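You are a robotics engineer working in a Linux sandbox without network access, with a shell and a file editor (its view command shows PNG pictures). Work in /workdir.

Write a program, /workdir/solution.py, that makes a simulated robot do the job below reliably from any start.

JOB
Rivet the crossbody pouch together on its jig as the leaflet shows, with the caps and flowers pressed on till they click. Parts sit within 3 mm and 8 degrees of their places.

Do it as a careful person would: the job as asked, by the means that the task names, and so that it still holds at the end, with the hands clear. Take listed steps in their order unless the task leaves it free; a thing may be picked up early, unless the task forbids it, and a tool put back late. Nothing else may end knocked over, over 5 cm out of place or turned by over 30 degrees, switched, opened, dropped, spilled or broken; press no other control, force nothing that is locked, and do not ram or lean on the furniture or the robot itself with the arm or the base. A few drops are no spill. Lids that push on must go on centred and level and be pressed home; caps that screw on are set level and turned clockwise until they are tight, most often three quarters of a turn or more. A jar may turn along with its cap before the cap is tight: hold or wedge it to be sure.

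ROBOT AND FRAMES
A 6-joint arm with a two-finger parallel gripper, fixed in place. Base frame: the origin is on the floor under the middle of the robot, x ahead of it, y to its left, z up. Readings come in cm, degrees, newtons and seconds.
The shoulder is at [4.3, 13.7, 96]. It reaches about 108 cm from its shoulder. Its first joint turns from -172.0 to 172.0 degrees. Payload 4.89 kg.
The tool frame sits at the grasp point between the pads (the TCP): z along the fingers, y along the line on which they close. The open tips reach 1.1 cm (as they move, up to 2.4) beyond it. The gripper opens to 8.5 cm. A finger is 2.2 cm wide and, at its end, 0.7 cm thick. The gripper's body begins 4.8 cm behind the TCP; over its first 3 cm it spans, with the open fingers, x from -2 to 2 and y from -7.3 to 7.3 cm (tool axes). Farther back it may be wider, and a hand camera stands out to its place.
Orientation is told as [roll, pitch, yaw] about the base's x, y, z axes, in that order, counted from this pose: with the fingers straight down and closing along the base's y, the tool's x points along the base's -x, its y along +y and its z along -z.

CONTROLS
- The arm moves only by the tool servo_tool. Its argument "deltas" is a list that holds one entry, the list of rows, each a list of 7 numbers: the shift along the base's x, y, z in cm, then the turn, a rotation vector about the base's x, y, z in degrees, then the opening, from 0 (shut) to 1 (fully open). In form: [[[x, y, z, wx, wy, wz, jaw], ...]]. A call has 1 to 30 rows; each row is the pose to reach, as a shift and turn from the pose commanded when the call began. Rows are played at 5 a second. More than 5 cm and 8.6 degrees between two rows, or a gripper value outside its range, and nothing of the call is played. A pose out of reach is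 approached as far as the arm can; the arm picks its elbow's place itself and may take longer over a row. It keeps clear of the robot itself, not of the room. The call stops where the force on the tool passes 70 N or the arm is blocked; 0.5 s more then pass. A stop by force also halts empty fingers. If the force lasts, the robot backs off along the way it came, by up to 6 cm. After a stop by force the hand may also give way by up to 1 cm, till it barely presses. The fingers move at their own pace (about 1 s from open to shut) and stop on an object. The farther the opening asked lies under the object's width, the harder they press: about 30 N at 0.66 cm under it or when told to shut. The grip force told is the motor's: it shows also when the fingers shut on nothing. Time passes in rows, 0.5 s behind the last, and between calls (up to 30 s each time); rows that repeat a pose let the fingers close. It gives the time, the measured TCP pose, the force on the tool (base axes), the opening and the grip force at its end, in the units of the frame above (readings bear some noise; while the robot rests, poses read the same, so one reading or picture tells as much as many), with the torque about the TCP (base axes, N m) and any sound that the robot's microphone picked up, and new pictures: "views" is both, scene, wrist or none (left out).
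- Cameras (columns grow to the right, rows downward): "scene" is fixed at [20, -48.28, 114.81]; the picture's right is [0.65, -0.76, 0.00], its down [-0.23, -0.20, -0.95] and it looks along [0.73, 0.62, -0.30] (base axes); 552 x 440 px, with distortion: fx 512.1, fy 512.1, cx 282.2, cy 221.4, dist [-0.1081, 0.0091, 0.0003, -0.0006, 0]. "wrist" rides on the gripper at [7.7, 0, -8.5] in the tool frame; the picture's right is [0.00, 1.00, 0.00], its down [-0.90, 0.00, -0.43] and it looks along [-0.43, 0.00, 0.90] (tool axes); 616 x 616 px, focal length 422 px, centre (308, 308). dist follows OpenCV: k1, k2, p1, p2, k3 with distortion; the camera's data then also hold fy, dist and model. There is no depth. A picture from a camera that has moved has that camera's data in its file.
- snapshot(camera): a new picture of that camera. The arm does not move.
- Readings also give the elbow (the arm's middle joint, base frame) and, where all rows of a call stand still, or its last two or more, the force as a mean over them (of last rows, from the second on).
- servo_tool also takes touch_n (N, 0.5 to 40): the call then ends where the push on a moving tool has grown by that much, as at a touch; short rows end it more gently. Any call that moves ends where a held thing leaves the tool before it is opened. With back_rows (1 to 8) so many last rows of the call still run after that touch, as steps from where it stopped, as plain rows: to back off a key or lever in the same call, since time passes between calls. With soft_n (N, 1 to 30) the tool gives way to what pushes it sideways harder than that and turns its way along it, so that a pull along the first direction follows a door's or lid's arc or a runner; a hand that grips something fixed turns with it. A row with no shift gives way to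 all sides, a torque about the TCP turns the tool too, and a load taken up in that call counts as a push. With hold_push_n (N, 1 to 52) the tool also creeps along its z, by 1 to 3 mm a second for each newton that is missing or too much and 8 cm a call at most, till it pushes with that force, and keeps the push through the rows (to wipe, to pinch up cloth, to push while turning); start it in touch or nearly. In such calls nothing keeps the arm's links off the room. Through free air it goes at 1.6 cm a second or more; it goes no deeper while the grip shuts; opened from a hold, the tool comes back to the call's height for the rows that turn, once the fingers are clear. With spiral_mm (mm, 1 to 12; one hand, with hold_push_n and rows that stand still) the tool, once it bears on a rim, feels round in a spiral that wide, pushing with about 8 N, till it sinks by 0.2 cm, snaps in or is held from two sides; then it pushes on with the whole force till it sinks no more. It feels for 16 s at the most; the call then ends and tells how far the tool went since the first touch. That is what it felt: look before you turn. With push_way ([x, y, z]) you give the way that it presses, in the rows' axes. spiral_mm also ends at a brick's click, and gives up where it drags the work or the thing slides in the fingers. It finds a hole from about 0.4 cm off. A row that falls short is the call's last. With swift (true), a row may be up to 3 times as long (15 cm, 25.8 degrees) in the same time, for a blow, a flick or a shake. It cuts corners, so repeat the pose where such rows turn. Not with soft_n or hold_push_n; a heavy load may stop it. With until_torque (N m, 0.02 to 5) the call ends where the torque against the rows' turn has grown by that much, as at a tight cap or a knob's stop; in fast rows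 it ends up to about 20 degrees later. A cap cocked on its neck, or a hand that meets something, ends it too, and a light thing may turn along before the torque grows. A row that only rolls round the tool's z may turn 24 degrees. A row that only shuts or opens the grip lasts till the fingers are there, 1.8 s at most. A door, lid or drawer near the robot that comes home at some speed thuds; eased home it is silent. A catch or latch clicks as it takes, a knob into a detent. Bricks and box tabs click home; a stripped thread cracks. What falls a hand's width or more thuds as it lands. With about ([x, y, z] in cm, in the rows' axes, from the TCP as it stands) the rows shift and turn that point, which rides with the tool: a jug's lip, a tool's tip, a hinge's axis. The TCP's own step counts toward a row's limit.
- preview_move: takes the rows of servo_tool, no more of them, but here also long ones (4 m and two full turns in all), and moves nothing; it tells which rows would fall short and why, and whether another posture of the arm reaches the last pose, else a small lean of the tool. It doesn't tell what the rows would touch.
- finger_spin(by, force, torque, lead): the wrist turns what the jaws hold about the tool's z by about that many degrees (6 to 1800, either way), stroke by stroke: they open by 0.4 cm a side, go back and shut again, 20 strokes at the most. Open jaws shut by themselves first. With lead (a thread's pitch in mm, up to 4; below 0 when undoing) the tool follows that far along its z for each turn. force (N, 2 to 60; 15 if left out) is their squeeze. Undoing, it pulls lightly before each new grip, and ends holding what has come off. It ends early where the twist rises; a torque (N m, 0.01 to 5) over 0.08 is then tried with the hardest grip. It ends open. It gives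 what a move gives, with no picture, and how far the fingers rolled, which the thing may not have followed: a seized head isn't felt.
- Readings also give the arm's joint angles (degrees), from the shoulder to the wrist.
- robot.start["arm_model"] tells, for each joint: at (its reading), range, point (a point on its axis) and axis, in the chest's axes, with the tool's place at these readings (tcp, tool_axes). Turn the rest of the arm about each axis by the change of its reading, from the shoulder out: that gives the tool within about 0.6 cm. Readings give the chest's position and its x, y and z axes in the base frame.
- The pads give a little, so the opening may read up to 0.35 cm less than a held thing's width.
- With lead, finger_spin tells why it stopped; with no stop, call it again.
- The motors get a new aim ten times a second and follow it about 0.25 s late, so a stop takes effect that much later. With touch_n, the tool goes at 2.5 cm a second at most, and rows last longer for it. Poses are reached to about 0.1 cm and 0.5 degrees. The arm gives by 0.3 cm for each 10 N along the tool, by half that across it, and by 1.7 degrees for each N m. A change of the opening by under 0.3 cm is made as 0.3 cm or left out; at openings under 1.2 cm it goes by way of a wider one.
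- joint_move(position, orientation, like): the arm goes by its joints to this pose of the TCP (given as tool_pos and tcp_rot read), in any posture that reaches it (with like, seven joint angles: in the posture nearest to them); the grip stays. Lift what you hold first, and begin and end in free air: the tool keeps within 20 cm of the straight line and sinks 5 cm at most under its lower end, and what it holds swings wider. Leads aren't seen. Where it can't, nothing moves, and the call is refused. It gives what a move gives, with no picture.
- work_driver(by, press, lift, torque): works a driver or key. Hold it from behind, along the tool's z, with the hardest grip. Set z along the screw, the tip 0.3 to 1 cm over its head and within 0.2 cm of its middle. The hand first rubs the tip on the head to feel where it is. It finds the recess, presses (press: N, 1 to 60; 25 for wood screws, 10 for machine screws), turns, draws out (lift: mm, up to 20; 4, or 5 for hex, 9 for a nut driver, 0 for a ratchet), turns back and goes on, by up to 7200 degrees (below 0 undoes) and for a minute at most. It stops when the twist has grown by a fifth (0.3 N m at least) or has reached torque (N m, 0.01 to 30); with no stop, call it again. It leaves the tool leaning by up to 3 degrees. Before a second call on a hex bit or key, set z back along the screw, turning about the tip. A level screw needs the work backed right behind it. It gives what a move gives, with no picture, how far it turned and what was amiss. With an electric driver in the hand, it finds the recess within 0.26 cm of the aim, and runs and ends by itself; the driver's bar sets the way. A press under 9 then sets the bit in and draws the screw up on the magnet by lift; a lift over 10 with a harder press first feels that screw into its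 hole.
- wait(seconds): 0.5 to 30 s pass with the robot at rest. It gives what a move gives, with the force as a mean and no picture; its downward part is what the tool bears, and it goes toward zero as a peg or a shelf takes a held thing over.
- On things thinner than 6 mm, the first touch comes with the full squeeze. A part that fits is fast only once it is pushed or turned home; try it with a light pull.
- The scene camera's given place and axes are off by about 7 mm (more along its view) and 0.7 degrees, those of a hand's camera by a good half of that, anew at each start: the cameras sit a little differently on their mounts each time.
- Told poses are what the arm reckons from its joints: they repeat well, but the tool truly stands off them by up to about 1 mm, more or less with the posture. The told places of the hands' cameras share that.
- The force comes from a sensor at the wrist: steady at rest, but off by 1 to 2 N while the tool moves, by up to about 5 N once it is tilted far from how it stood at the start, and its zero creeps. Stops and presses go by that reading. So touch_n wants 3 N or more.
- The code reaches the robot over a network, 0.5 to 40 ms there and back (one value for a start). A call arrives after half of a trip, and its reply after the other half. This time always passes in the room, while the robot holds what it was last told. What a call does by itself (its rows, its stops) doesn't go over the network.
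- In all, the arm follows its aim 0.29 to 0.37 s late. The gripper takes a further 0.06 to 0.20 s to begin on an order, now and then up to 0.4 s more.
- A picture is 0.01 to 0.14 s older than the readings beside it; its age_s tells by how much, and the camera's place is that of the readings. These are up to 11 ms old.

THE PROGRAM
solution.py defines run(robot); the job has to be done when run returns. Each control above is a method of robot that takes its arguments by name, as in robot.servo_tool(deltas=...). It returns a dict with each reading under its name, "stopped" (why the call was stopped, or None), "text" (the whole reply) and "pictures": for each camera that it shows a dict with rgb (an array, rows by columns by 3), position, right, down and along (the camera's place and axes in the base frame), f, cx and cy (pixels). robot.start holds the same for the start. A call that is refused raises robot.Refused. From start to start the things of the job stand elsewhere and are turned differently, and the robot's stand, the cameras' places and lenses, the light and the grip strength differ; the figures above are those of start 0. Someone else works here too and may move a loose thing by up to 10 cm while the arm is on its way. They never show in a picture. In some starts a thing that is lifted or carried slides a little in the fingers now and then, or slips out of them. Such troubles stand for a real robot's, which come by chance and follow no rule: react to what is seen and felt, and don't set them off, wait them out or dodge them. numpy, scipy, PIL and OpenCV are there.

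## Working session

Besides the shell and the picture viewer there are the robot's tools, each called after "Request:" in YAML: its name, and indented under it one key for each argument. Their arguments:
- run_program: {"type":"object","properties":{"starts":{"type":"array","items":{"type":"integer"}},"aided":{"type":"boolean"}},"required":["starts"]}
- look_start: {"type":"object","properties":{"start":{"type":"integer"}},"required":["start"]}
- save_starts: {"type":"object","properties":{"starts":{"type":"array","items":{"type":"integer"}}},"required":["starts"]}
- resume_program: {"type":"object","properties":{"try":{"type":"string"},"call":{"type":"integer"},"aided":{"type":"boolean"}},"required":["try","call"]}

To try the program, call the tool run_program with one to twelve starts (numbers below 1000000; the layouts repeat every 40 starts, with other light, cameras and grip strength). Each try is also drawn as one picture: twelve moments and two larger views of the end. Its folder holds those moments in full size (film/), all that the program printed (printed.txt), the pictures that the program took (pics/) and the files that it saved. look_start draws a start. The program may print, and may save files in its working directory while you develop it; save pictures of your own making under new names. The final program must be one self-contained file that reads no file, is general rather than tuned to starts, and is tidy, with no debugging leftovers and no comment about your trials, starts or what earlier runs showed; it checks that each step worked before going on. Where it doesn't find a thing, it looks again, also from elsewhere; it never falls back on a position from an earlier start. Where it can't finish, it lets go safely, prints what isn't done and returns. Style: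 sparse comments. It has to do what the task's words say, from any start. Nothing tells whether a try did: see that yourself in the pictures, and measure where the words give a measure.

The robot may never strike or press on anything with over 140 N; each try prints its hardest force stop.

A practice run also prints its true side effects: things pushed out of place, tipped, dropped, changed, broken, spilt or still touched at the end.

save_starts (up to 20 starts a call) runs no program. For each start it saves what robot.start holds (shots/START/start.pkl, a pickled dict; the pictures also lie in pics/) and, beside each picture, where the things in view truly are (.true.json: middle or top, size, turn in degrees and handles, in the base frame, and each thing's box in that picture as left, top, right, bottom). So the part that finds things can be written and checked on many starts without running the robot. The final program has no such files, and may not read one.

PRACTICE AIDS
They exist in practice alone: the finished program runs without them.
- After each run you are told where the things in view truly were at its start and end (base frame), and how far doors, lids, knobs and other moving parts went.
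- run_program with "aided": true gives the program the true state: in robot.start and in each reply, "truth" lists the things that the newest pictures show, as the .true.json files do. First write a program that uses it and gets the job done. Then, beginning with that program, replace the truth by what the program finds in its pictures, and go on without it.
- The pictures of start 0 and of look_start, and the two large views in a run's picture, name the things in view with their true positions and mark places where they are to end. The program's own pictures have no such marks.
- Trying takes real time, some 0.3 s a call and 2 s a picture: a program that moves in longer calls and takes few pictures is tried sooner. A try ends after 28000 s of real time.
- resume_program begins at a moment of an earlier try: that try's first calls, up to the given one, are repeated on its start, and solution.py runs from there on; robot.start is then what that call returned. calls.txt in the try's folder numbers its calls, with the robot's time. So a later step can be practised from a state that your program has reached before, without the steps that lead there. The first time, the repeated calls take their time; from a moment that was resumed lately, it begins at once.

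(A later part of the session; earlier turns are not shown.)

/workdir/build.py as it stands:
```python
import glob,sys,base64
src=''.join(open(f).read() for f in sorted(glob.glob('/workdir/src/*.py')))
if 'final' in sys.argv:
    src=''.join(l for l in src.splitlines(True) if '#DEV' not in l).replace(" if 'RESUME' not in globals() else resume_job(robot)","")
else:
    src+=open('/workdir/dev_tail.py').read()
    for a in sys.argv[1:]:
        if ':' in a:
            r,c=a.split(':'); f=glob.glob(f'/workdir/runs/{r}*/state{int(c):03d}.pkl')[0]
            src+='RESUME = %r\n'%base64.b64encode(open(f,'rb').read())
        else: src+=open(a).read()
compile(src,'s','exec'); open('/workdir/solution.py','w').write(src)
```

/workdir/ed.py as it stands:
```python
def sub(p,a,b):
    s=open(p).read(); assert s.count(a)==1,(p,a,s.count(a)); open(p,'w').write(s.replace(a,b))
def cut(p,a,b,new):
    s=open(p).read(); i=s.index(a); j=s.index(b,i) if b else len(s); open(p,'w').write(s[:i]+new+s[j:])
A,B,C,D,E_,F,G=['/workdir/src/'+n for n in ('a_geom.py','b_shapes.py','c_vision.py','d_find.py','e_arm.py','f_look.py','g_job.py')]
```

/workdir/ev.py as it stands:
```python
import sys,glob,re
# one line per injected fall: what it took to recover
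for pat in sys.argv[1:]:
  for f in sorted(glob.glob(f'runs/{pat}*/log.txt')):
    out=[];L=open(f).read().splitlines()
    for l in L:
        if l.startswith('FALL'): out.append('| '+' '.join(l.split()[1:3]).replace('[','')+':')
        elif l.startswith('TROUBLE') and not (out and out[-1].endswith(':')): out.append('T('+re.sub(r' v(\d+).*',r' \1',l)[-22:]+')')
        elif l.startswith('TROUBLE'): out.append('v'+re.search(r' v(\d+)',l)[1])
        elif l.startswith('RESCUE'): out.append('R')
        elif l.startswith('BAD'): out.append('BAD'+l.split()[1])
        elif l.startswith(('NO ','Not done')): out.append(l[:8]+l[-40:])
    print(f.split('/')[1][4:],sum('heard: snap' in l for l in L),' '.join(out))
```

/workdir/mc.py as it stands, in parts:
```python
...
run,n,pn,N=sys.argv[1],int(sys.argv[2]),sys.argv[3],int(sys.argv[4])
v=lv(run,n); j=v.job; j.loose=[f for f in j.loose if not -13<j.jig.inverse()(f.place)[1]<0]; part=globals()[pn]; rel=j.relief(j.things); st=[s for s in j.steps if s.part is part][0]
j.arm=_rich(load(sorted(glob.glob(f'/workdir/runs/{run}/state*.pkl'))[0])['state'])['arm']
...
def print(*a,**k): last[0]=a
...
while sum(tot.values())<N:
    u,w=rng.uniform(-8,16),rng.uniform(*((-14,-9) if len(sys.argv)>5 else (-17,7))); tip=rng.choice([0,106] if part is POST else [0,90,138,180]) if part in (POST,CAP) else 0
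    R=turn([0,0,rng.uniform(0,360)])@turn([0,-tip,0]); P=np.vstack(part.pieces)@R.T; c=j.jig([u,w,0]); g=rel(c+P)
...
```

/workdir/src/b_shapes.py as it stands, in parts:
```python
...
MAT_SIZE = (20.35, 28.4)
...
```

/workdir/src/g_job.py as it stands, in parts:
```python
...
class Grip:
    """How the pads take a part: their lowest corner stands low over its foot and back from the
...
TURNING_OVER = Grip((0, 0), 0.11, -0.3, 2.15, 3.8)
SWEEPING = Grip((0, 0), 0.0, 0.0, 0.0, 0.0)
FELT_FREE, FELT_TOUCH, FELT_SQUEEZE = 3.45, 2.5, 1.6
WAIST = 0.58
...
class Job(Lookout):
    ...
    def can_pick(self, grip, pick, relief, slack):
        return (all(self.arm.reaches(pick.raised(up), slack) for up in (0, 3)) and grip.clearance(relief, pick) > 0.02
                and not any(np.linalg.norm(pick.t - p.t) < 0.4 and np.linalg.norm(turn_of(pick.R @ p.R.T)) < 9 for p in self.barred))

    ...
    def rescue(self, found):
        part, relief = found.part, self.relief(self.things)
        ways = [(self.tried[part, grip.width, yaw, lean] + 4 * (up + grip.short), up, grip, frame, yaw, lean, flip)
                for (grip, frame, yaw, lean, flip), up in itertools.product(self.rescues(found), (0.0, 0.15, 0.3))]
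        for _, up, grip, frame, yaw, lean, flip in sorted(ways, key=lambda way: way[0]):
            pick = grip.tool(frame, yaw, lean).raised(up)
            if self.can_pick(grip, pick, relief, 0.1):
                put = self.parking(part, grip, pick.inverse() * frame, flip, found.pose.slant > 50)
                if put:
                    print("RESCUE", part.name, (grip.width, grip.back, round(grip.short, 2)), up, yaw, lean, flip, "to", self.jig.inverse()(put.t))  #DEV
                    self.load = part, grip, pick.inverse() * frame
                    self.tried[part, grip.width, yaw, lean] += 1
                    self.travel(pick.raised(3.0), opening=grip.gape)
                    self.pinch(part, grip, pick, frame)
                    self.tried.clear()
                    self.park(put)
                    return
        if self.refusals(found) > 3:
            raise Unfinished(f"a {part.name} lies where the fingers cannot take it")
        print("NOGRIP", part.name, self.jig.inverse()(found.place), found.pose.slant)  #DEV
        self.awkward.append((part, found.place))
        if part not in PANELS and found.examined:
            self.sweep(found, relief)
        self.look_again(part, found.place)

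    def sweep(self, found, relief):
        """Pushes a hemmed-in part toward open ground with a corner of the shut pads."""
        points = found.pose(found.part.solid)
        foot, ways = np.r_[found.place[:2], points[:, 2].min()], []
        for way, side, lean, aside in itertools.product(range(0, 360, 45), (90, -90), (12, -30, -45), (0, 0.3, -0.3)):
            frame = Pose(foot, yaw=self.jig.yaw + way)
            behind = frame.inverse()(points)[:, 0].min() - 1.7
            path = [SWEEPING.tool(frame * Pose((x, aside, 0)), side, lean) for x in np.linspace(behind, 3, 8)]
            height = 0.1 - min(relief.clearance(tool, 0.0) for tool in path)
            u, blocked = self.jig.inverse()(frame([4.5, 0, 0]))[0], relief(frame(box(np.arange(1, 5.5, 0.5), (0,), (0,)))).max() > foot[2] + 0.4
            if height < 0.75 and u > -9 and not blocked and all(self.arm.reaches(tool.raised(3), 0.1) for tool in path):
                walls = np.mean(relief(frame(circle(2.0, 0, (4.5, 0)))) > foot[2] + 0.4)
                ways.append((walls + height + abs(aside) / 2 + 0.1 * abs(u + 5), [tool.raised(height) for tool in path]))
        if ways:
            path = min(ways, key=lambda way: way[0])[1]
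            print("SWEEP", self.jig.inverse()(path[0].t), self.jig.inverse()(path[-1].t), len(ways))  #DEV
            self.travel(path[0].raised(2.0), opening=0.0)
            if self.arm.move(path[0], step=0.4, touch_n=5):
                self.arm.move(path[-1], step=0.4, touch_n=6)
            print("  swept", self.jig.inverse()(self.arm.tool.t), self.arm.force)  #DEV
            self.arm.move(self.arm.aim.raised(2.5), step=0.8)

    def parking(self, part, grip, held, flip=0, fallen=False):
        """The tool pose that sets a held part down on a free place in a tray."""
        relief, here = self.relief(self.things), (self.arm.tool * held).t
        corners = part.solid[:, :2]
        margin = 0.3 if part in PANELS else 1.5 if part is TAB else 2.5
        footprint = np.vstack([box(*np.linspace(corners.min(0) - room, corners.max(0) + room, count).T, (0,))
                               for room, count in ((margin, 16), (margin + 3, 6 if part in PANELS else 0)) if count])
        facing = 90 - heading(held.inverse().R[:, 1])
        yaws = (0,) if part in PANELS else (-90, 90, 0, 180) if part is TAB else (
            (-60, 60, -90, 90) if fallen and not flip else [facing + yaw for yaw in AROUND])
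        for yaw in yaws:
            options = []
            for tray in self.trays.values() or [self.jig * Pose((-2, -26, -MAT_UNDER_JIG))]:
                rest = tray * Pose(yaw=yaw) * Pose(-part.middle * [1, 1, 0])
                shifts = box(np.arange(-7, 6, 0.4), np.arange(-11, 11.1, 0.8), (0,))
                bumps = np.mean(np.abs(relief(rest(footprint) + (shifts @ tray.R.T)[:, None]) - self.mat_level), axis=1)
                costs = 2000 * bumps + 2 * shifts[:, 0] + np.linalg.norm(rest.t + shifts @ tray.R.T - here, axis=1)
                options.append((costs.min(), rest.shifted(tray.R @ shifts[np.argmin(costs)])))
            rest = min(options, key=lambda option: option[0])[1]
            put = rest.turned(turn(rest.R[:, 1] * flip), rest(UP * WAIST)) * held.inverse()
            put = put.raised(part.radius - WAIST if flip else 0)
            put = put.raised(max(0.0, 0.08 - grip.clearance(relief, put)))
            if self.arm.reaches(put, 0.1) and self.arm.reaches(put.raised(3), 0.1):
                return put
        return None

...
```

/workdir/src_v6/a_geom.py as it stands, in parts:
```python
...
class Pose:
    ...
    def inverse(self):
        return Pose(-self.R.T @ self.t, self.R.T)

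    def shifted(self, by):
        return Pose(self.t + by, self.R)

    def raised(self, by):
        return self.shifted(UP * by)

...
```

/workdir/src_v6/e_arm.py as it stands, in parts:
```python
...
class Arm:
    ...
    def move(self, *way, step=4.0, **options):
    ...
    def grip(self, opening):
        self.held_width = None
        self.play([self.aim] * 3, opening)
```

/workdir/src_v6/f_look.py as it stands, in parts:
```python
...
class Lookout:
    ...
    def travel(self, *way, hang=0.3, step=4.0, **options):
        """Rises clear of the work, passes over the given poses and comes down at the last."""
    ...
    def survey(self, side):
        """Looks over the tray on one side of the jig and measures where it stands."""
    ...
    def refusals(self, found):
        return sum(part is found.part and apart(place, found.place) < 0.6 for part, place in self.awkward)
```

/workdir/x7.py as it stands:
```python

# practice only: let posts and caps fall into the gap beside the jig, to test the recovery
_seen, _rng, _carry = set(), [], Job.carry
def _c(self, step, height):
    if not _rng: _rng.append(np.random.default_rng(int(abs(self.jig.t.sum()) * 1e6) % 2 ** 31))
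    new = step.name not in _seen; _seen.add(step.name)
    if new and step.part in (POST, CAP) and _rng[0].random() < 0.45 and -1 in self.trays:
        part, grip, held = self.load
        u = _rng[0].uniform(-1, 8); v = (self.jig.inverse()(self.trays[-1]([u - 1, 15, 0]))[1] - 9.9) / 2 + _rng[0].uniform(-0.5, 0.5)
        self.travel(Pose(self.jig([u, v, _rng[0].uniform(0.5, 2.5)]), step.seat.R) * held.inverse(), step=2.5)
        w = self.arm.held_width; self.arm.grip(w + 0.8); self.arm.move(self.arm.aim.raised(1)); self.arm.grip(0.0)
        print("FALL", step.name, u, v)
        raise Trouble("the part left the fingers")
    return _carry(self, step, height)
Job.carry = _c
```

Request:
run_program:
  starts: [163,169,162,170]

```text
start 163: the program ran to its end; ended at 1205 s after 436 calls; force stops 0; side effects: none; picture: runs/039_start163/film.png
truly, at the start (base frame, cm): rivet post middle [78.7, 6.6, 76.3], turned -92.0 degrees; rivet post middle [78.6, 2.4, 76.3], turned -92.0 degrees; rivet post middle [78.4, -1.8, 76.3], turned -92.0 degrees; rivet post middle [82.9, 6.4, 76.3], turned -92.0 degrees; rivet post middle [82.8, 2.3, 76.3], turned -92.0 degrees; rivet post middle [82.6, -1.9, 76.3], turned -92.0 degrees; back panel middle [86.7, 55.4, 76.2], turned -91.0 degrees; tall pocket middle [86.0, 41.4, 76.2], turned -91.0 degrees; short pocket middle [89.7, -13.1, 76.2], turned -92.0 degrees; strap tab middle [79.2, -8.8, 76.0], turned -92.0 degrees; strap tab middle [79.0, -15.8, 76.0], turned -92.0 degrees; rivet cap middle [87.1, 6.3, 76.0], turned -92.0 degrees; rivet cap middle [87.0, 2.1, 76.0], turned -92.0 degrees; rivet cap middle [86.8, -2.1, 76.0], turned -92.0 degrees; rivet cap middle [91.3, 6.1, 76.0],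 turned -92.0 degrees; rivet cap middle [91.2, 1.9, 76.0], turned -92.0 degrees
truly, at the end (base frame, cm): rivet post middle [85.3, 17.1, 77.0], turned -18.0 degrees; back panel middle [94.1, 21.5, 77.1], turned -90.0 degrees; tall pocket middle [92.1, 21.5, 77.3], turned -90.0 degrees; short pocket middle [90.1, 21.5, 77.6], turned -90.0 degrees; strap tab middle [98.7, 28.1, 77.5], turned 91.0 degrees; strap tab middle [98.8, 14.9, 77.5], turned -92.0 degrees; rivet cap middle [98.8, 17.0, 77.7], turned -114.0 degrees; rivet cap middle [81.6, 11.5, 75.6], turned 166.0 degrees; rivet cap middle [90.6, 10.7, 75.5], turned -96.0 degrees; rivet cap middle [94.8, 25.9, 77.7], turned -93.0 degrees; rivet cap middle [94.8, 17.1, 77.7], turned -93.0 degrees; felt flower middle [95.0, 5.2, 76.1], turned -92.0 degrees; felt flower middle [94.8, -0.8, 76.1], turned -92.0 degrees; rivet jig middle [94.0, 21.5, 76.1], turned -90.0 degrees; rivet tray middle [86.1, -5.5, 75.6], turned -92.0 degrees; crossbody pouch leaflet middle [118.5, 21.5, 88.3], turned -90.0 degrees
Not done: cap 5, cap 6, yellow flower, pink flower (a rivet cap lies where the fingers cannot take it).

start 169: the program ran to its end; ended at 980 s after 401 calls; force stops 0; side effects: none; picture: runs/039_start169/film.png
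truly, at the start (base frame, cm): rivet post middle [75.3, 11.6, 76.3], turned -93.0 degrees; rivet post middle [75.1, 7.4, 76.3], turned -93.0 degrees; rivet post middle [74.9, 3.2, 76.3], turned -93.0 degrees; rivet post middle [79.5, 11.4, 76.3], turned -93.0 degrees; rivet post middle [79.3, 7.2, 76.3], turned -93.0 degrees; rivet post middle [79.1, 3.0, 76.3], turned -93.0 degrees; back panel middle [82.0, 65.1, 76.2], turned -88.0 degrees; tall pocket middle [82.1, 51.1, 76.2], turned -88.0 degrees; short pocket middle [86.2, -8.2, 76.2], turned -93.0 degrees; strap tab middle [75.7, -3.9, 76.0], turned -93.0 degrees; strap tab middle [75.4, -10.8, 76.0], turned -93.0 degrees; rivet cap middle [83.7, 11.2, 76.0], turned -93.0 degrees; rivet cap middle [83.5, 7.0, 76.0], turned -93.0 degrees; rivet cap middle [83.3, 2.8, 76.0], turned -93.0 degrees; rivet cap middle [87.9, 11.0, 76.0], turned -93.0 degrees; rivet cap middle [87.7, 6.8, 76.0], turned -93.0 degrees
truly, at the end (base frame, cm): back panel middle [89.0, 26.5, 77.1], turned -90.0 degrees; tall pocket middle [87.1, 26.5, 77.3], turned -90.0 degrees; short pocket middle [85.1, 26.4, 77.6], turned -90.0 degrees; strap tab middle [93.7, 33.1, 77.5], turned 90.0 degrees; strap tab middle [93.8, 19.9, 77.5], turned -92.0 degrees; rivet cap middle [93.8, 22.1, 77.7], turned -125.0 degrees; rivet cap middle [89.8, 30.9, 77.7], turned -97.0 degrees; rivet cap middle [80.3, 30.9, 77.7], turned -97.0 degrees; rivet cap middle [93.8, 30.9, 77.7], turned 159.0 degrees; rivet cap middle [89.8, 22.1, 77.7], turned 68.0 degrees; rivet cap middle [80.3, 22.1, 77.7], turned -130.0 degrees; felt flower middle [83.2, 28.0, 77.8], turned -90.0 degrees; felt flower middle [85.0, 24.5, 77.8], turned -90.0 degrees; rivet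 jig middle [89.0, 26.5, 76.1], turned -90.0 degrees; crossbody pouch leaflet middle [113.5, 26.5, 88.3], turned -90.0 degrees; rivet tray middle [82.4, -1.0, 75.6], turned -91.0 degrees
Done: the pouch is riveted together.

start 162: the program ran to its end; ended at 662 s after 314 calls; force stops 0; side effects: none; picture: runs/039_start162/film.png
truly, at the start (base frame, cm): rivet post middle [70.4, -3.7, 76.3], turned -93.0 degrees; rivet post middle [70.1, -7.9, 76.3], turned -93.0 degrees; rivet post middle [69.9, -12.1, 76.3], turned -93.0 degrees; rivet post middle [74.5, -4.0, 76.3], turned -93.0 degrees; rivet post middle [74.3, -8.2, 76.3], turned -93.0 degrees; rivet post middle [74.1, -12.4, 76.3], turned -93.0 degrees; back panel middle [78.0, 46.7, 76.2], turned -89.0 degrees; tall pocket middle [77.9, 32.7, 76.2], turned -89.0 degrees; short pocket middle [81.0, -23.7, 76.2], turned -93.0 degrees; strap tab middle [70.5, -19.2, 76.0], turned -93.0 degrees; strap tab middle [70.1, -26.2, 76.0], turned -93.0 degrees; rivet cap middle [78.7, -4.2, 76.0], turned -93.0 degrees; rivet cap middle [78.5, -8.4, 76.0], turned -93.0 degrees; rivet cap middle [78.3, -12.6, 76.0], turned -93.0 degrees; rivet cap middle [82.9, -4.5, 76.0], turned -93.0 degrees; rivet cap middle [82.7, -8.6, 76.0], turned -93.0 degrees
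truly, at the end (base frame, cm): back panel middle [84.0, 11.6, 77.1], turned -90.0 degrees; tall pocket middle [82.1, 11.5, 77.3], turned -90.0 degrees; short pocket middle [80.0, 11.5, 77.6], turned -90.0 degrees; strap tab middle [88.8, 18.1, 77.5], turned 90.0 degrees; strap tab middle [88.8, 4.9, 77.5], turned -90.0 degrees; rivet cap middle [88.8, 7.1, 77.7], turned 112.0 degrees; rivet cap middle [84.8, 7.1, 77.7], turned -116.0 degrees; rivet cap middle [75.3, 15.9, 77.7], turned -104.0 degrees; rivet cap middle [88.8, 15.9, 77.7], turned 156.0 degrees; rivet cap middle [84.8, 15.9, 77.7], turned -108.0 degrees; rivet cap middle [75.3, 7.1, 77.7], turned -98.0 degrees; felt flower middle [78.1, 13.1, 77.8], turned -91.0 degrees; felt flower middle [79.9, 9.6, 77.8], turned -89.0 degrees; rivet jig middle [84.0, 11.5, 76.1], turned -90.0 degrees; crossbody pouch leaflet middle [108.5, 11.5, 88.3], turned -90.0 degrees; rivet tray middle [77.5, -16.0, 75.6], turned -93.0 degrees
Done: the pouch is riveted together.

start 170: the program ran to its end; ended at 846 s after 368 calls; force stops 0; side effects: none; picture: runs/039_start170/film.png
truly, at the start (base frame, cm): rivet post middle [79.9, -9.0, 76.3], turned -92.0 degrees; rivet post middle [79.7, -13.2, 76.3], turned -92.0 degrees; rivet post middle [79.6, -17.4, 76.3], turned -92.0 degrees; rivet post middle [84.1, -9.1, 76.3], turned -92.0 degrees; rivet post middle [83.9, -13.3, 76.3], turned -92.0 degrees; rivet post middle [83.8, -17.5, 76.3], turned -92.0 degrees; back panel middle [87.9, 44.7, 76.2], turned -91.0 degrees; tall pocket middle [87.2, 30.7, 76.2], turned -91.0 degrees; short pocket middle [90.9, -28.7, 76.2], turned -92.0 degrees; strap tab middle [80.4, -24.4, 76.0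], turned -92.0 degrees; strap tab middle [80.2, -31.4, 76.0], turned -92.0 degrees; rivet cap middle [88.3, -9.3, 76.0], turned -92.0 degrees; rivet cap middle [88.1, -13.5, 76.0], turned -92.0 degrees; rivet cap middle [88.0, -17.7, 76.0], turned -92.0 degrees; rivet cap middle [92.5, -9.4, 76.0], turned -92.0 degrees; rivet cap middle [92.3, -13.6, 76.0], turned -92.0 degrees
truly, at the end (base frame, cm): back panel middle [94.0, 6.5, 77.1], turned -90.0 degrees; tall pocket middle [92.2, 6.5, 77.3], turned -90.0 degrees; short pocket middle [90.1, 6.5, 77.6], turned -90.0 degrees; strap tab middle [98.8, 13.1, 77.5], turned 90.0 degrees; strap tab middle [98.8, -0.1, 77.5], turned -91.0 degrees; rivet cap middle [98.8, 2.1, 77.7], turned 159.0 degrees; rivet cap middle [94.8, 2.1, 77.7], turned -92.0 degrees; rivet cap middle [85.3, 10.9, 77.7], turned -93.0 degrees; rivet cap middle [98.8, 10.9, 77.7], turned -117.0 degrees; rivet cap middle [94.8, 10.9, 77.7], turned -92.0 degrees; rivet cap middle [85.3, 2.1, 77.7], turned -92.0 degrees; felt flower middle [88.2, 8.1, 77.8], turned -91.0 degrees; felt flower middle [90.0, 4.6, 77.8], turned -90.0 degrees; rivet jig middle [94.0, 6.5, 76.1], turned -90.0 degrees; crossbody pouch leaflet middle [118.5, 6.5, 88.3], turned -90.0 degrees; rivet tray middle [87.3, -21.1, 75.6], turned -92.0 degrees
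Done: the pouch is riveted together.
```

```bash
cd /workdir && sed -i "s/elif l.startswith('RESCUE'): out.append('R')/elif l.startswith('RESCUE'): out.append('R')\n        elif l.startswith('SWEEP'): out.append('S')\n        elif l.startswith('NOGRIP'): out.append('ng')/" ev.py; python ev.py 039; s=163; L=$(grep -n "^FALL cap" runs/039_start$s/log.txt | head -1 | cut -d: -f1); sed -n "$L,\$p" runs/039_start$s/log.txt | grep -E "^(FALL|TROUBLE|RESCUE|EXAM|NOGRIP|SWEEP|  swept)" | sed 's/rivet //g; s/array//; s/  */ /g' | cut -c1-120 | tail -42
```

```text
start162 8 | post 3: v15 | post 5: v28 BADv37 | cap 2: v65 R
start163 4 | post 3: v15 R | post 6: v39 R | cap 1: v75 ng S ng S ng S R R R R | cap 4: v123 ng S ng S ng | cap 5: v146 ng S ng ng S ng ng S ng ng S Not done lies where the fingers cannot take it).
start169 8 T(art left the fingers 9) R | post 3: v26 R | post 6: v47 R T(rt left the fingers 59) | cap 3: v95 ng S ng S ng S R
start170 8 | post 1: v9 | post 2: v21 | post 4: v34 R T(ssed the rivet post 40) | cap 2: v79 R R R R T(s not where it was 106)
RESCUE cap (1.0, 0.35, 0.0) 0.0 -90 18.0 0 to [ -5.08 -18.37 1.85]
EXAMINED v111 post [ -5.09 -18.41 -0.43] [('cap', ([ -4.92, -18.87, -0.33]), 90, -111, 2.59)]
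RESCUE cap (1.18, 0.0, 0.0) 0.0 180 -52 89.99993426042775 to [ -7.8 -19.96 1.77]
EXAMINED v116 post [ -6.04 -20.05 -0.43] [('cap', ([ -5.97, -20.06, -0.94]), 0, 0, 2.73)]
FALL cap 4 2.892579561253952 -10.836133133861644
TROUBLE cap 4 the part left the fingers v123 [ 2.71 -10.83 4.81] 0.0
EXAMINED v128 post [ 3.37 -10.9 -0.93] [('cap', ([ 3.31, -10.53, -0.85]), 90, 134, 2.26)]
NOGRIP cap [ 3.24 -10.98 -0.85] 89.99993531307504
SWEEP [ 5.56 -11.87 1.58] [ 0.24 -11.87 1.58] 4
 swept [ 0.24 -11.9 1.54] [ 0.9 -0.6 0.4]
EXAMINED v133 post [ -0.82 -10.42 -0.93] [('cap', ([ -0.95, -10.92, -0.87]), 90, 121, 1.99)]
NOGRIP cap [ -0.84 -10.48 -0.87] 90.00008662163705
SWEEP [ 1.49 -9.89 1.69] [-3.84 -9.89 1.69] 2
 swept [-3.9 -9.9 1.68] [-0.3 2.9 -0.2]
EXAMINED v138 post [-3.76 -9.78 -0.93] [('cap', ([-3.71, -9.4 , -0.86]), 90, 89, 2.6)]
NOGRIP cap [-3.82 -9.84 -0.86] 89.99974372199588
EXAMINED v143 post [-3.83 -9.68 -0.93] [('cap', ([-3.71, -9.41, -0.84]), 90, 76, 2.64)]
FALL cap 5 5.220334833861061 -10.845864783354658
TROUBLE cap 5 the part left the fingers v146 [ 5.03 -10.86 5.96] 0.0
EXAMINED v151 post [ 5.11 -10.85 -0.93] [('cap', ([ 5.26, -10.79, -1.46]), 0, 0, 2.29)]
NOGRIP cap [ 5.26 -10.79 -1.01] 0.00022296899903457662
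SWEEP [ 7.54 -9.9 1.54] [ 2.26 -9.9 1.54] 7
 swept [ 7.39 -10. 1.63] [-1.5 1.3 1.4]
EXAMINED v156 post [ 5.1 -10.8 -0.93] [('cap', ([ 5.27, -10.81, -1.42]), 0, 0, 2.28)]
NOGRIP cap [-3.82 -9.84 -0.84] 89.99939773952353
EXAMINED v161 post [-3.72 -9.75 -0.93] [('cap', ([-3.68, -9.42, -0.86]), 90, 76, 2.63)]
NOGRIP cap [ 5.27 -10.81 -0.97] 0.00028513099993497394
SWEEP [ 7.55 -9.91 1.54] [ 2.27 -9.91 1.54] 8
 swept [ 6.68 -10.02 1.6 ] [-1.8 -0.3 2.1]
EXAMINED v166 post [ 5.02 -10.78 -0.93] [('cap', ([ 5.18, -10.81, -1.45]), 0, 0, 2.32)]
NOGRIP cap [-3.8 -9.85 -0.86] 89.99946877484838
EXAMINED v171 post [-3.8 -9.74 -0.93] [('cap', ([-3.71, -9.41, -0.84]), 90, 80, 2.63)]
NOGRIP cap [ 5.18 -10.81 -1. ] 5.532426876609324e-05
SWEEP [ 7.46 -9.92 1.54] [ 2.18 -9.92 1.54] 6
 swept [ 7.11 -10.01 1.59] [-1.6 0. 1.5]
EXAMINED v176 post [ 5.04 -10.79 -0.93] [('cap', ([ 5.18, -10.83, -1.46]), 0, 0, 2.31)]
NOGRIP cap [-3.82 -9.85 -0.84] 89.99941503213593
EXAMINED v181 post [-3.67 -9.79 -0.93] [('cap', ([-3.71, -9.42, -0.85]), 90, 70, 2.62)]
NOGRIP cap [ 5.18 -10.83 -1.01] 0.00013545704795013766
SWEEP [ 7.46 -9.94 1.54] [ 2.18 -9.94 1.54] 6
 swept [ 7.21 -10. 1.6 ] [-0.9 0.9 0.9]
EXAMINED v186 post [ 5.05 -10.76 -0.93] [('cap', ([ 5.18, -10.81, -1.45]), 0, 0, 2.3)]
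```

```bash
cd /workdir && sed 's/j=v.job; j.loose=/j=v.job; sh=j.jig.R@[0,-2.5,0]; j.trays[-1]=j.trays[-1].shifted(sh); j.loose=[Fit(f.part,f.pose.shifted(sh),[1],[1],1) for f in j.loose if j.jig.inverse()(f.place)[1]<-12]; j.loose=/; s/(-14,-9)/(-11.6,-9)/; s/rng.uniform(-8,16)/rng.uniform(-6,11)/' mc.py > mc2.py && (python mc2.py 037_start123 61 POST 100 gap & python mc2.py 037_start123 61 CAP 100 gap &  wait)
```

```text
POST {'direct': 51, ('BY_STEM', 0.0): 19, ('round', 0.0): 21, ('RIGHTING', 0.0): 9} 0.4 []
CAP {'direct': 23, ('round', 0.0): 40, ('RIGHTING', 0.0): 36, ('usual', 0.0): 1} 1.8 []
```

```bash
cd /workdir && cp -r src src_v7 && python - <<'E'
from ed import *
sub(G,"SWEEPING = Grip((0, 0), 0.0, 0.0, 0.0, 0.0)\n","BY_RIM = Grip((0, 0), 0.25, 1.1, 0.85, 1.6)\n")
sub(G,"if self.refusals(found) > 3:","if self.refusals(found) > 2:")
sub(G,"            self.sweep(found, relief)\n","            self.make_room(found)\n")
cut(G,"    def sweep(self","    def parking(",'''    def make_room(self, found):
        """Slides a tray a little aside when a part is hemmed in between it and the jig."""
        side = 1 if self.jig.inverse()(found.place)[1] > 0 else -1
        if side not in self.trays:
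            return
        rim = self.trays[side] * Pose((0, -side * (MAT_SIZE[1] / 2 + 0.4), 0))
        shift = min(15.3 - abs(self.jig.inverse()(rim.t)[1]), 3.0)
        relief = self.relief(self.things + [(found.part, found.pose)])
        tools = [BY_RIM.tool(rim * Pose((x, 0, 0)), 0, 1) for x in (0, -1.5, 1.5, -3, 3, -4.5, 4.5)]
        tool = next((tool for tool in tools if self.can_pick(BY_RIM, tool, relief, 0.5)), None)
        if tool and shift > 0.5 and 0 < -side * rim.inverse()(found.place)[1] < 5:
            print("SWEEP", shift, self.jig.inverse()(tool.t))  #DEV
            self.travel(tool.raised(1.5), opening=BY_RIM.gape)
            if self.arm.move(tool, step=0.4, touch_n=5):
                self.arm.grip(0.0)
                self.arm.move(tool.shifted(rim.R[:, 1] * side * shift), step=0.3, touch_n=15)
                print("  swept", self.jig.inverse()(self.arm.tool.t), self.arm.force, self.arm.opening)  #DEV
                self.arm.grip(BY_RIM.gape)
            self.arm.move(self.arm.aim.raised(2.5), step=0.8)
            self.loose = [f for f in self.loose if side * self.jig.inverse()(f.place)[1] < 10]
            self.survey(side)

''')
E
python build.py x7.py
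```

```text
(no output)
```

Request:
run_program:
  starts: [163,169,203,209]

```text
start 163: the program ran to its end; ended at 1287 s after 520 calls; force stops 0; side effects: none; picture: runs/040_start163/film.png
truly, at the start (base frame, cm): rivet post middle [78.7, 6.6, 76.3], turned -92.0 degrees; rivet post middle [78.6, 2.4, 76.3], turned -92.0 degrees; rivet post middle [78.4, -1.8, 76.3], turned -92.0 degrees; rivet post middle [82.9, 6.4, 76.3], turned -92.0 degrees; rivet post middle [82.8, 2.3, 76.3], turned -92.0 degrees; rivet post middle [82.6, -1.9, 76.3], turned -92.0 degrees; back panel middle [86.7, 55.4, 76.2], turned -91.0 degrees; tall pocket middle [86.0, 41.4, 76.2], turned -91.0 degrees; short pocket middle [89.7, -13.1, 76.2], turned -92.0 degrees; strap tab middle [79.2, -8.8, 76.0], turned -92.0 degrees; strap tab middle [79.0, -15.8, 76.0], turned -92.0 degrees; rivet cap middle [87.1, 6.3, 76.0], turned -92.0 degrees; rivet cap middle [87.0, 2.1, 76.0], turned -92.0 degrees; rivet cap middle [86.8, -2.1, 76.0], turned -92.0 degrees; rivet cap middle [91.3, 6.1, 76.0], turned -92.0 degrees; rivet cap middle [91.2, 1.9, 76.0], turned -92.0 degrees
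truly, at the end (base frame, cm): back panel middle [94.1, 21.5, 77.1], turned -90.0 degrees; tall pocket middle [92.1, 21.5, 77.3], turned -90.0 degrees; short pocket middle [90.2, 21.4, 77.6], turned -90.0 degrees; strap tab middle [98.7, 28.1, 77.5], turned 91.0 degrees; strap tab middle [98.9, 14.9, 77.5], turned -92.0 degrees; rivet cap middle [98.8, 25.9, 77.7], turned -40.0 degrees; rivet cap middle [94.9, 25.9, 77.7], turned -113.0 degrees; rivet cap middle [85.4, 25.8, 77.7], turned 113.0 degrees; rivet cap middle [85.3, 17.1, 77.7], turned -23.0 degrees; rivet cap middle [98.8, 17.0, 77.7], turned -92.0 degrees; rivet cap middle [94.8, 17.1, 77.7], turned 23.0 degrees; felt flower middle [88.3, 23.1, 77.8], turned -90.0 degrees; felt flower middle [90.1, 19.5, 77.8], turned -91.0 degrees; rivet jig middle [94.0, 21.5, 76.1], turned -90.0 degrees; crossbody pouch leaflet middle [118.5, 21.5, 88.3], turned -90.0 degrees; panel tray middle [86.5, 48.4, 75.6], turned -91.0 degrees
Done: the pouch is riveted together.

start 169: the program ran to its end; ended at 846 s after 360 calls; force stops 0; side effects: none; picture: runs/040_start169/film.png
truly, at the start (base frame, cm): rivet post middle [75.3, 11.6, 76.3], turned -93.0 degrees; rivet post middle [75.1, 7.4, 76.3], turned -93.0 degrees; rivet post middle [74.9, 3.2, 76.3], turned -93.0 degrees; rivet post middle [79.5, 11.4, 76.3], turned -93.0 degrees; rivet post middle [79.3, 7.2, 76.3], turned -93.0 degrees; rivet post middle [79.1, 3.0, 76.3], turned -93.0 degrees; back panel middle [82.0, 65.1, 76.2], turned -88.0 degrees; tall pocket middle [82.1, 51.1, 76.2], turned -88.0 degrees; short pocket middle [86.2, -8.2, 76.2], turned -93.0 degrees; strap tab middle [75.7, -3.9, 76.0], turned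 -93.0 degrees; strap tab middle [75.4, -10.8, 76.0], turned -93.0 degrees; rivet cap middle [83.7, 11.2, 76.0], turned -93.0 degrees; rivet cap middle [83.5, 7.0, 76.0], turned -93.0 degrees; rivet cap middle [83.3, 2.8, 76.0], turned -93.0 degrees; rivet cap middle [87.9, 11.0, 76.0], turned -93.0 degrees; rivet cap middle [87.7, 6.8, 76.0], turned -93.0 degrees
truly, at the end (base frame, cm): back panel middle [89.0, 26.5, 77.1], turned -90.0 degrees; tall pocket middle [87.0, 26.5, 77.3], turned -90.0 degrees; short pocket middle [85.0, 26.5, 77.6], turned -90.0 degrees; strap tab middle [93.7, 33.0, 77.5], turned 91.0 degrees; strap tab middle [93.8, 20.0, 77.5], turned -91.0 degrees; rivet cap middle [80.3, 22.1, 77.7], turned -51.0 degrees; rivet cap middle [89.8, 30.9, 77.7], turned -112.0 degrees; rivet cap middle [80.3, 30.9, 77.7], turned -99.0 degrees; rivet cap middle [93.8, 30.9, 77.7], turned -8.0 degrees; rivet cap middle [93.8, 22.1, 77.7], turned -99.0 degrees; rivet cap middle [89.8, 22.1, 77.7], turned 22.0 degrees; felt flower middle [83.1, 28.1, 77.8], turned -89.0 degrees; felt flower middle [84.9, 24.6, 77.8], turned -89.0 degrees; rivet jig middle [89.0, 26.5, 76.1], turned -90.0 degrees; crossbody pouch leaflet middle [113.5, 26.5, 88.3], turned -90.0 degrees; rivet tray middle [82.5, -3.5, 75.6], turned -92.0 degrees
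Done: the pouch is riveted together.

start 203: the program ran to its end; ended at 1065 s after 439 calls; force stops 0; side effects: none; picture: runs/040_start203/film.png
truly, at the start (base frame, cm): rivet post middle [78.7, 6.6, 76.3], turned -92.0 degrees; rivet post middle [78.6, 2.4, 76.3], turned -92.0 degrees; rivet post middle [78.4, -1.8, 76.3], turned -92.0 degrees; rivet post middle [82.9, 6.4, 76.3], turned -92.0 degrees; rivet post middle [82.8, 2.3, 76.3], turned -92.0 degrees; rivet post middle [82.6, -1.9, 76.3], turned -92.0 degrees; back panel middle [86.7, 55.4, 76.2], turned -91.0 degrees; tall pocket middle [86.0, 41.4, 76.2], turned -91.0 degrees; short pocket middle [89.7, -13.1, 76.2], turned -92.0 degrees; strap tab middle [79.2, -8.8, 76.0], turned -92.0 degrees; strap tab middle [79.0, -15.8, 76.0], turned -92.0 degrees; rivet cap middle [87.1, 6.3, 76.0], turned -92.0 degrees; rivet cap middle [87.0, 2.1, 76.0], turned -92.0 degrees; rivet cap middle [86.8, -2.1, 76.0], turned -92.0 degrees; rivet cap middle [91.3, 6.1, 76.0], turned -92.0 degrees; rivet cap middle [91.2, 1.9, 76.0], turned -92.0 degrees
truly, at the end (base frame, cm): back panel middle [94.0, 21.5, 77.1], turned -90.0 degrees; tall pocket middle [92.1, 21.6, 77.3], turned -90.0 degrees; short pocket middle [90.1, 21.6, 77.6], turned -90.0 degrees; strap tab middle [98.8, 28.0, 77.5], turned 90.0 degrees; strap tab middle [98.8, 14.9, 77.5], turned -92.0 degrees; rivet cap middle [98.8, 25.9, 77.7], turned -115.0 degrees; rivet cap middle [98.8, 17.1, 77.7], turned -92.0 degrees; rivet cap middle [94.8, 17.1, 77.7], turned -92.0 degrees; rivet cap middle [85.3, 17.1, 77.7], turned -65.0 degrees; rivet cap middle [85.3, 25.9, 77.7], turned -11.0 degrees; rivet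 cap middle [94.8, 25.9, 77.7], turned -92.0 degrees; felt flower middle [88.2, 23.2, 77.8], turned -91.0 degrees; felt flower middle [90.0, 19.7, 77.8], turned -89.0 degrees; rivet jig middle [94.0, 21.5, 76.1], turned -90.0 degrees; crossbody pouch leaflet middle [118.5, 21.5, 88.3], turned -90.0 degrees; panel tray middle [86.5, 48.4, 75.6], turned -91.0 degrees
Done: the pouch is riveted together.

start 209: the program ran to its end; ended at 1154 s after 454 calls; force stops 0; side effects: none; picture: runs/040_start209/film.png
truly, at the start (base frame, cm): rivet post middle [75.3, 11.6, 76.3], turned -93.0 degrees; rivet post middle [75.1, 7.4, 76.3], turned -93.0 degrees; rivet post middle [74.9, 3.2, 76.3], turned -93.0 degrees; rivet post middle [79.5, 11.4, 76.3], turned -93.0 degrees; rivet post middle [79.3, 7.2, 76.3], turned -93.0 degrees; rivet post middle [79.1, 3.0, 76.3], turned -93.0 degrees; back panel middle [82.0, 65.1, 76.2], turned -88.0 degrees; tall pocket middle [82.1, 51.1, 76.2], turned -88.0 degrees; short pocket middle [86.2, -8.2, 76.2], turned -93.0 degrees; strap tab middle [75.7, -3.9, 76.0], turned -93.0 degrees; strap tab middle [75.4, -10.9, 76.0], turned -93.0 degrees; rivet cap middle [83.7, 11.2, 76.0], turned -93.0 degrees; rivet cap middle [83.5, 7.0, 76.0], turned -93.0 degrees; rivet cap middle [83.3, 2.8, 76.0], turned -93.0 degrees; rivet cap middle [87.9, 11.0, 76.0], turned -93.0 degrees; rivet cap middle [87.7, 6.8, 76.0], turned -93.0 degrees
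truly, at the end (base frame, cm): back panel middle [89.1, 26.5, 77.1], turned -90.0 degrees; tall pocket middle [87.2, 26.5, 77.3], turned -90.0 degrees; short pocket middle [85.1, 26.5, 77.6], turned -90.0 degrees; strap tab middle [93.7, 33.1, 77.5], turned 90.0 degrees; strap tab middle [93.8, 19.8, 77.5], turned -92.0 degrees; rivet cap middle [93.9, 22.0, 77.7], turned -159.0 degrees; rivet cap middle [80.3, 30.9, 77.7], turned -161.0 degrees; rivet cap middle [80.3, 22.1, 77.7], turned 158.0 degrees; rivet cap middle [93.8, 30.9, 77.7], turned 152.0 degrees; rivet cap middle [89.8, 30.9, 77.7], turned -93.0 degrees; rivet cap middle [89.8, 22.1, 77.7], turned -93.0 degrees; felt flower middle [83.2, 28.1, 77.8], turned -89.0 degrees; felt flower middle [85.0, 24.6, 77.8], turned -88.0 degrees; rivet jig middle [89.0, 26.5, 76.1], turned -90.0 degrees; crossbody pouch leaflet middle [113.5, 26.5, 88.3], turned -90.0 degrees; rivet tray middle [82.5, -3.5, 75.6], turned -93.0 degrees
Done: the pouch is riveted together.
```

```bash
cd /workdir && python ev.py 040; grep -h -A1 "^SWEEP" runs/040*/log.txt | cut -c1-120; cp -r src src_v8; s=163;  grep -E "^(FALL|TROUBLE|RESCUE|EXAM|NOGRIP|SWEEP)" runs/040_start$s/log.txt | sed 's/rivet //g; s/array//; s/  */ /g' | sed -E 's/^EXAMINED v[0-9]+ [a-z ]+\[[^]]*\]/ E/; s/([0-9]\.[0-9])[0-9]+/\1/g' | cut -c1-100 | sed -n '/FALL cap/,$p' | head -50
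```

```text
start163 8 | post 2: v12 | post 5: v34 | cap 2: v70 ng S | cap 3: v82 R R R R R R | cap 4: v120 R R | cap 5: v138 R R | cap 6: v159 R R
start169 8 | post 3: v15 BADv30 | post 6: v38 BADv47 | cap 2: v73 ng S | cap 4: v88 R R
start203 8 | post 3: v15 R | post 5: v36 T(in the fingers' way 43) R T(in the fingers' way 49) R | cap 1: v88 ng | cap 2: v102 ng S R R | cap 6: v136 R R R
start209 8 | post 2: v12 R | post 4: v33 R | post 6: v51 | cap 4: v88 ng S | cap 5: v99 ng R T(n the fingers' way 109) ng R R R R R R
SWEEP 3.0 [ -0.5  -12.24   1.78]
  swept [ -0.61 -15.2    1.76] [-0.2  1.1  1.4] 0.49
--
SWEEP 2.8679934102177125 [  2.66 -12.43   1.78]
  swept [  2.52 -15.26   1.75] [-0.6  0.6 -0.2] 0.48
--
SWEEP 2.953406655004528 [  2.76 -12.4    1.78]
  swept [  2.66 -15.27   1.84] [0.8 0.6 0.1] 0.48
--
SWEEP 2.9119844535271078 [  4.3  -12.45   1.78]
  swept [  4.16 -15.35   1.81] [ 0.6  1.  -0.1] 0.48
FALL cap 2 2.7 -11.3
TROUBLE cap 2 the part left the fingers v70 [ 2.6 -11.3 4.3] 0.0
 E [('cap', ([ 2.8, -11.4 , -1.4]), 0, 0, 2.2)]
NOGRIP cap [ 2.8 -11.4 -1. ] 9.0e-05
SWEEP 3.0 [ -0.5 -12.2 1.7]
FALL cap 3 2.2 -12.6
TROUBLE cap 3 the part left the fingers v82 [ 2.0 -12.6 5.3 ] 0.0
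 E [('cap', ([ 2.7, -14.2, -0.3]), 153, 3, 1.9)]
RESCUE cap (1.2, 1.8, 0.0) 0.0 165 1 0 to [ -4.4 -21.5 1.6]
 E [('cap', ([ -4.7, -20.6, 0.1]), 180, 0, 2.5)]
RESCUE cap (1.1, 0.0, 0.0) 0.0 180 -52 97 to [ -7.8 -22.3 1.6]
 E [('cap', ([ -5.4, -22.1, -0.3]), 90, 151, 2.4)]
RESCUE cap (1.1, 0.0, 0.0) 0.0 180 -52 90.0 to [ -7.7 -23.9 1.7]
 E [('cap', ([ -5.9, -23.9, 0.0]), 180, 0, 2.5)]
RESCUE cap (1.1, 0.0, 0.0) 0.0 180 -52 97 to [ -7.9 -25.5 1.6]
 E [('cap', ([ -6.4, -25.7, -0.3]), 90, -39, 2.5)]
RESCUE cap (1.2, 0.3, 0.0) 0.0 -180 18.0 0 to [ -5.0 -27.4 1.8]
 E [('cap', ([ -4.9, -27.5, -0.3]), 90, -77, 2.5)]
RESCUE cap (1.1, 0.0, 0.0) 0.0 180 -52 89.9 to [ -7.9 -28.7 1.7]
 E [('cap', ([ -6.0, -28.7, -0.9 ]), 0, 0, 2.5)]
FALL cap 4 2.4 -12.1
TROUBLE cap 4 the part left the fingers v120 [ 2.2 -12.1 5.6] 0.0
 E [('cap', ([ 2.0, -12.6, -0.8]), 90, 66, 2.6)]
RESCUE cap (1.3, 0.3, 0.0) 0.0 -150 18.0 0 to [ -4.5 -20.8 1.8]
 E [('cap', ([ -4.4, -21.1, -0.3]), 90, -73, 2.5)]
RESCUE cap (1.1, 0.0, 0.0) 0.0 180 -52 89.9 to [ -7.7 -22.3 1.7]
 E [('cap', ([ -5.8, -22.3, -0.9]), 0, 0, 2.6)]
FALL cap 5 3.7 -12.0
TROUBLE cap 5 the part left the fingers v138 [ 3.6 -12.0 4.4 ] 0.0
 E [('cap', ([ 6.1, -14.5, -0.8]), 90, -64, 2.4)]
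RESCUE cap (1.3, 1.8, 0.0) 0.0 -30 1 0 to [ -4.5 -20.0 1.6]
 E [('cap', ([ -4.4, -21.1, -0.3]), 90, -93, 2.6)]
RESCUE cap (1.1, 0.0, 0.0) 0.0 180 -52 89.9 to [ -7.7 -22.3 1.7]
 E [('cap', ([ -5.9, -22.2, -0.9]), 0, 0, 2.7)]
 E [('cap', ([ 2.9, -11.1, -1.4]), 0, 0, 2.5)]
FALL cap 6 7.9 -12.1
TROUBLE cap 6 the part left the fingers v159 [ 7.8 -12.1 5.7] 0.0
 E [('cap', ([ 4.7, -14.4, -0.8]), 90, 58, 2.3)]
RESCUE cap (1.3, 0.3, 0.0) 0.0 -135 1 0 to [ -4.8 -21.5 1.6]
 E [('cap', ([ -4.6, -20.4 , -0.3]), 90, 44, 2.6)]
RESCUE cap (1.1, 0.0, 0.0) 0.0 180 -52 89.9 to [ -7.7 -22.3 1.7]
 E [('cap', ([ -5.9, -22.3, -0.9]), 0, 0, 2.7)]
```

```bash
cd /workdir && sed -i 's/^_P = .*/_P = dict(post=0.2, panel=0.6, tab=0.9, cap=0.4, flower=0.9)/' x6.py && python build.py x6.py
```

```text
(no output)
```

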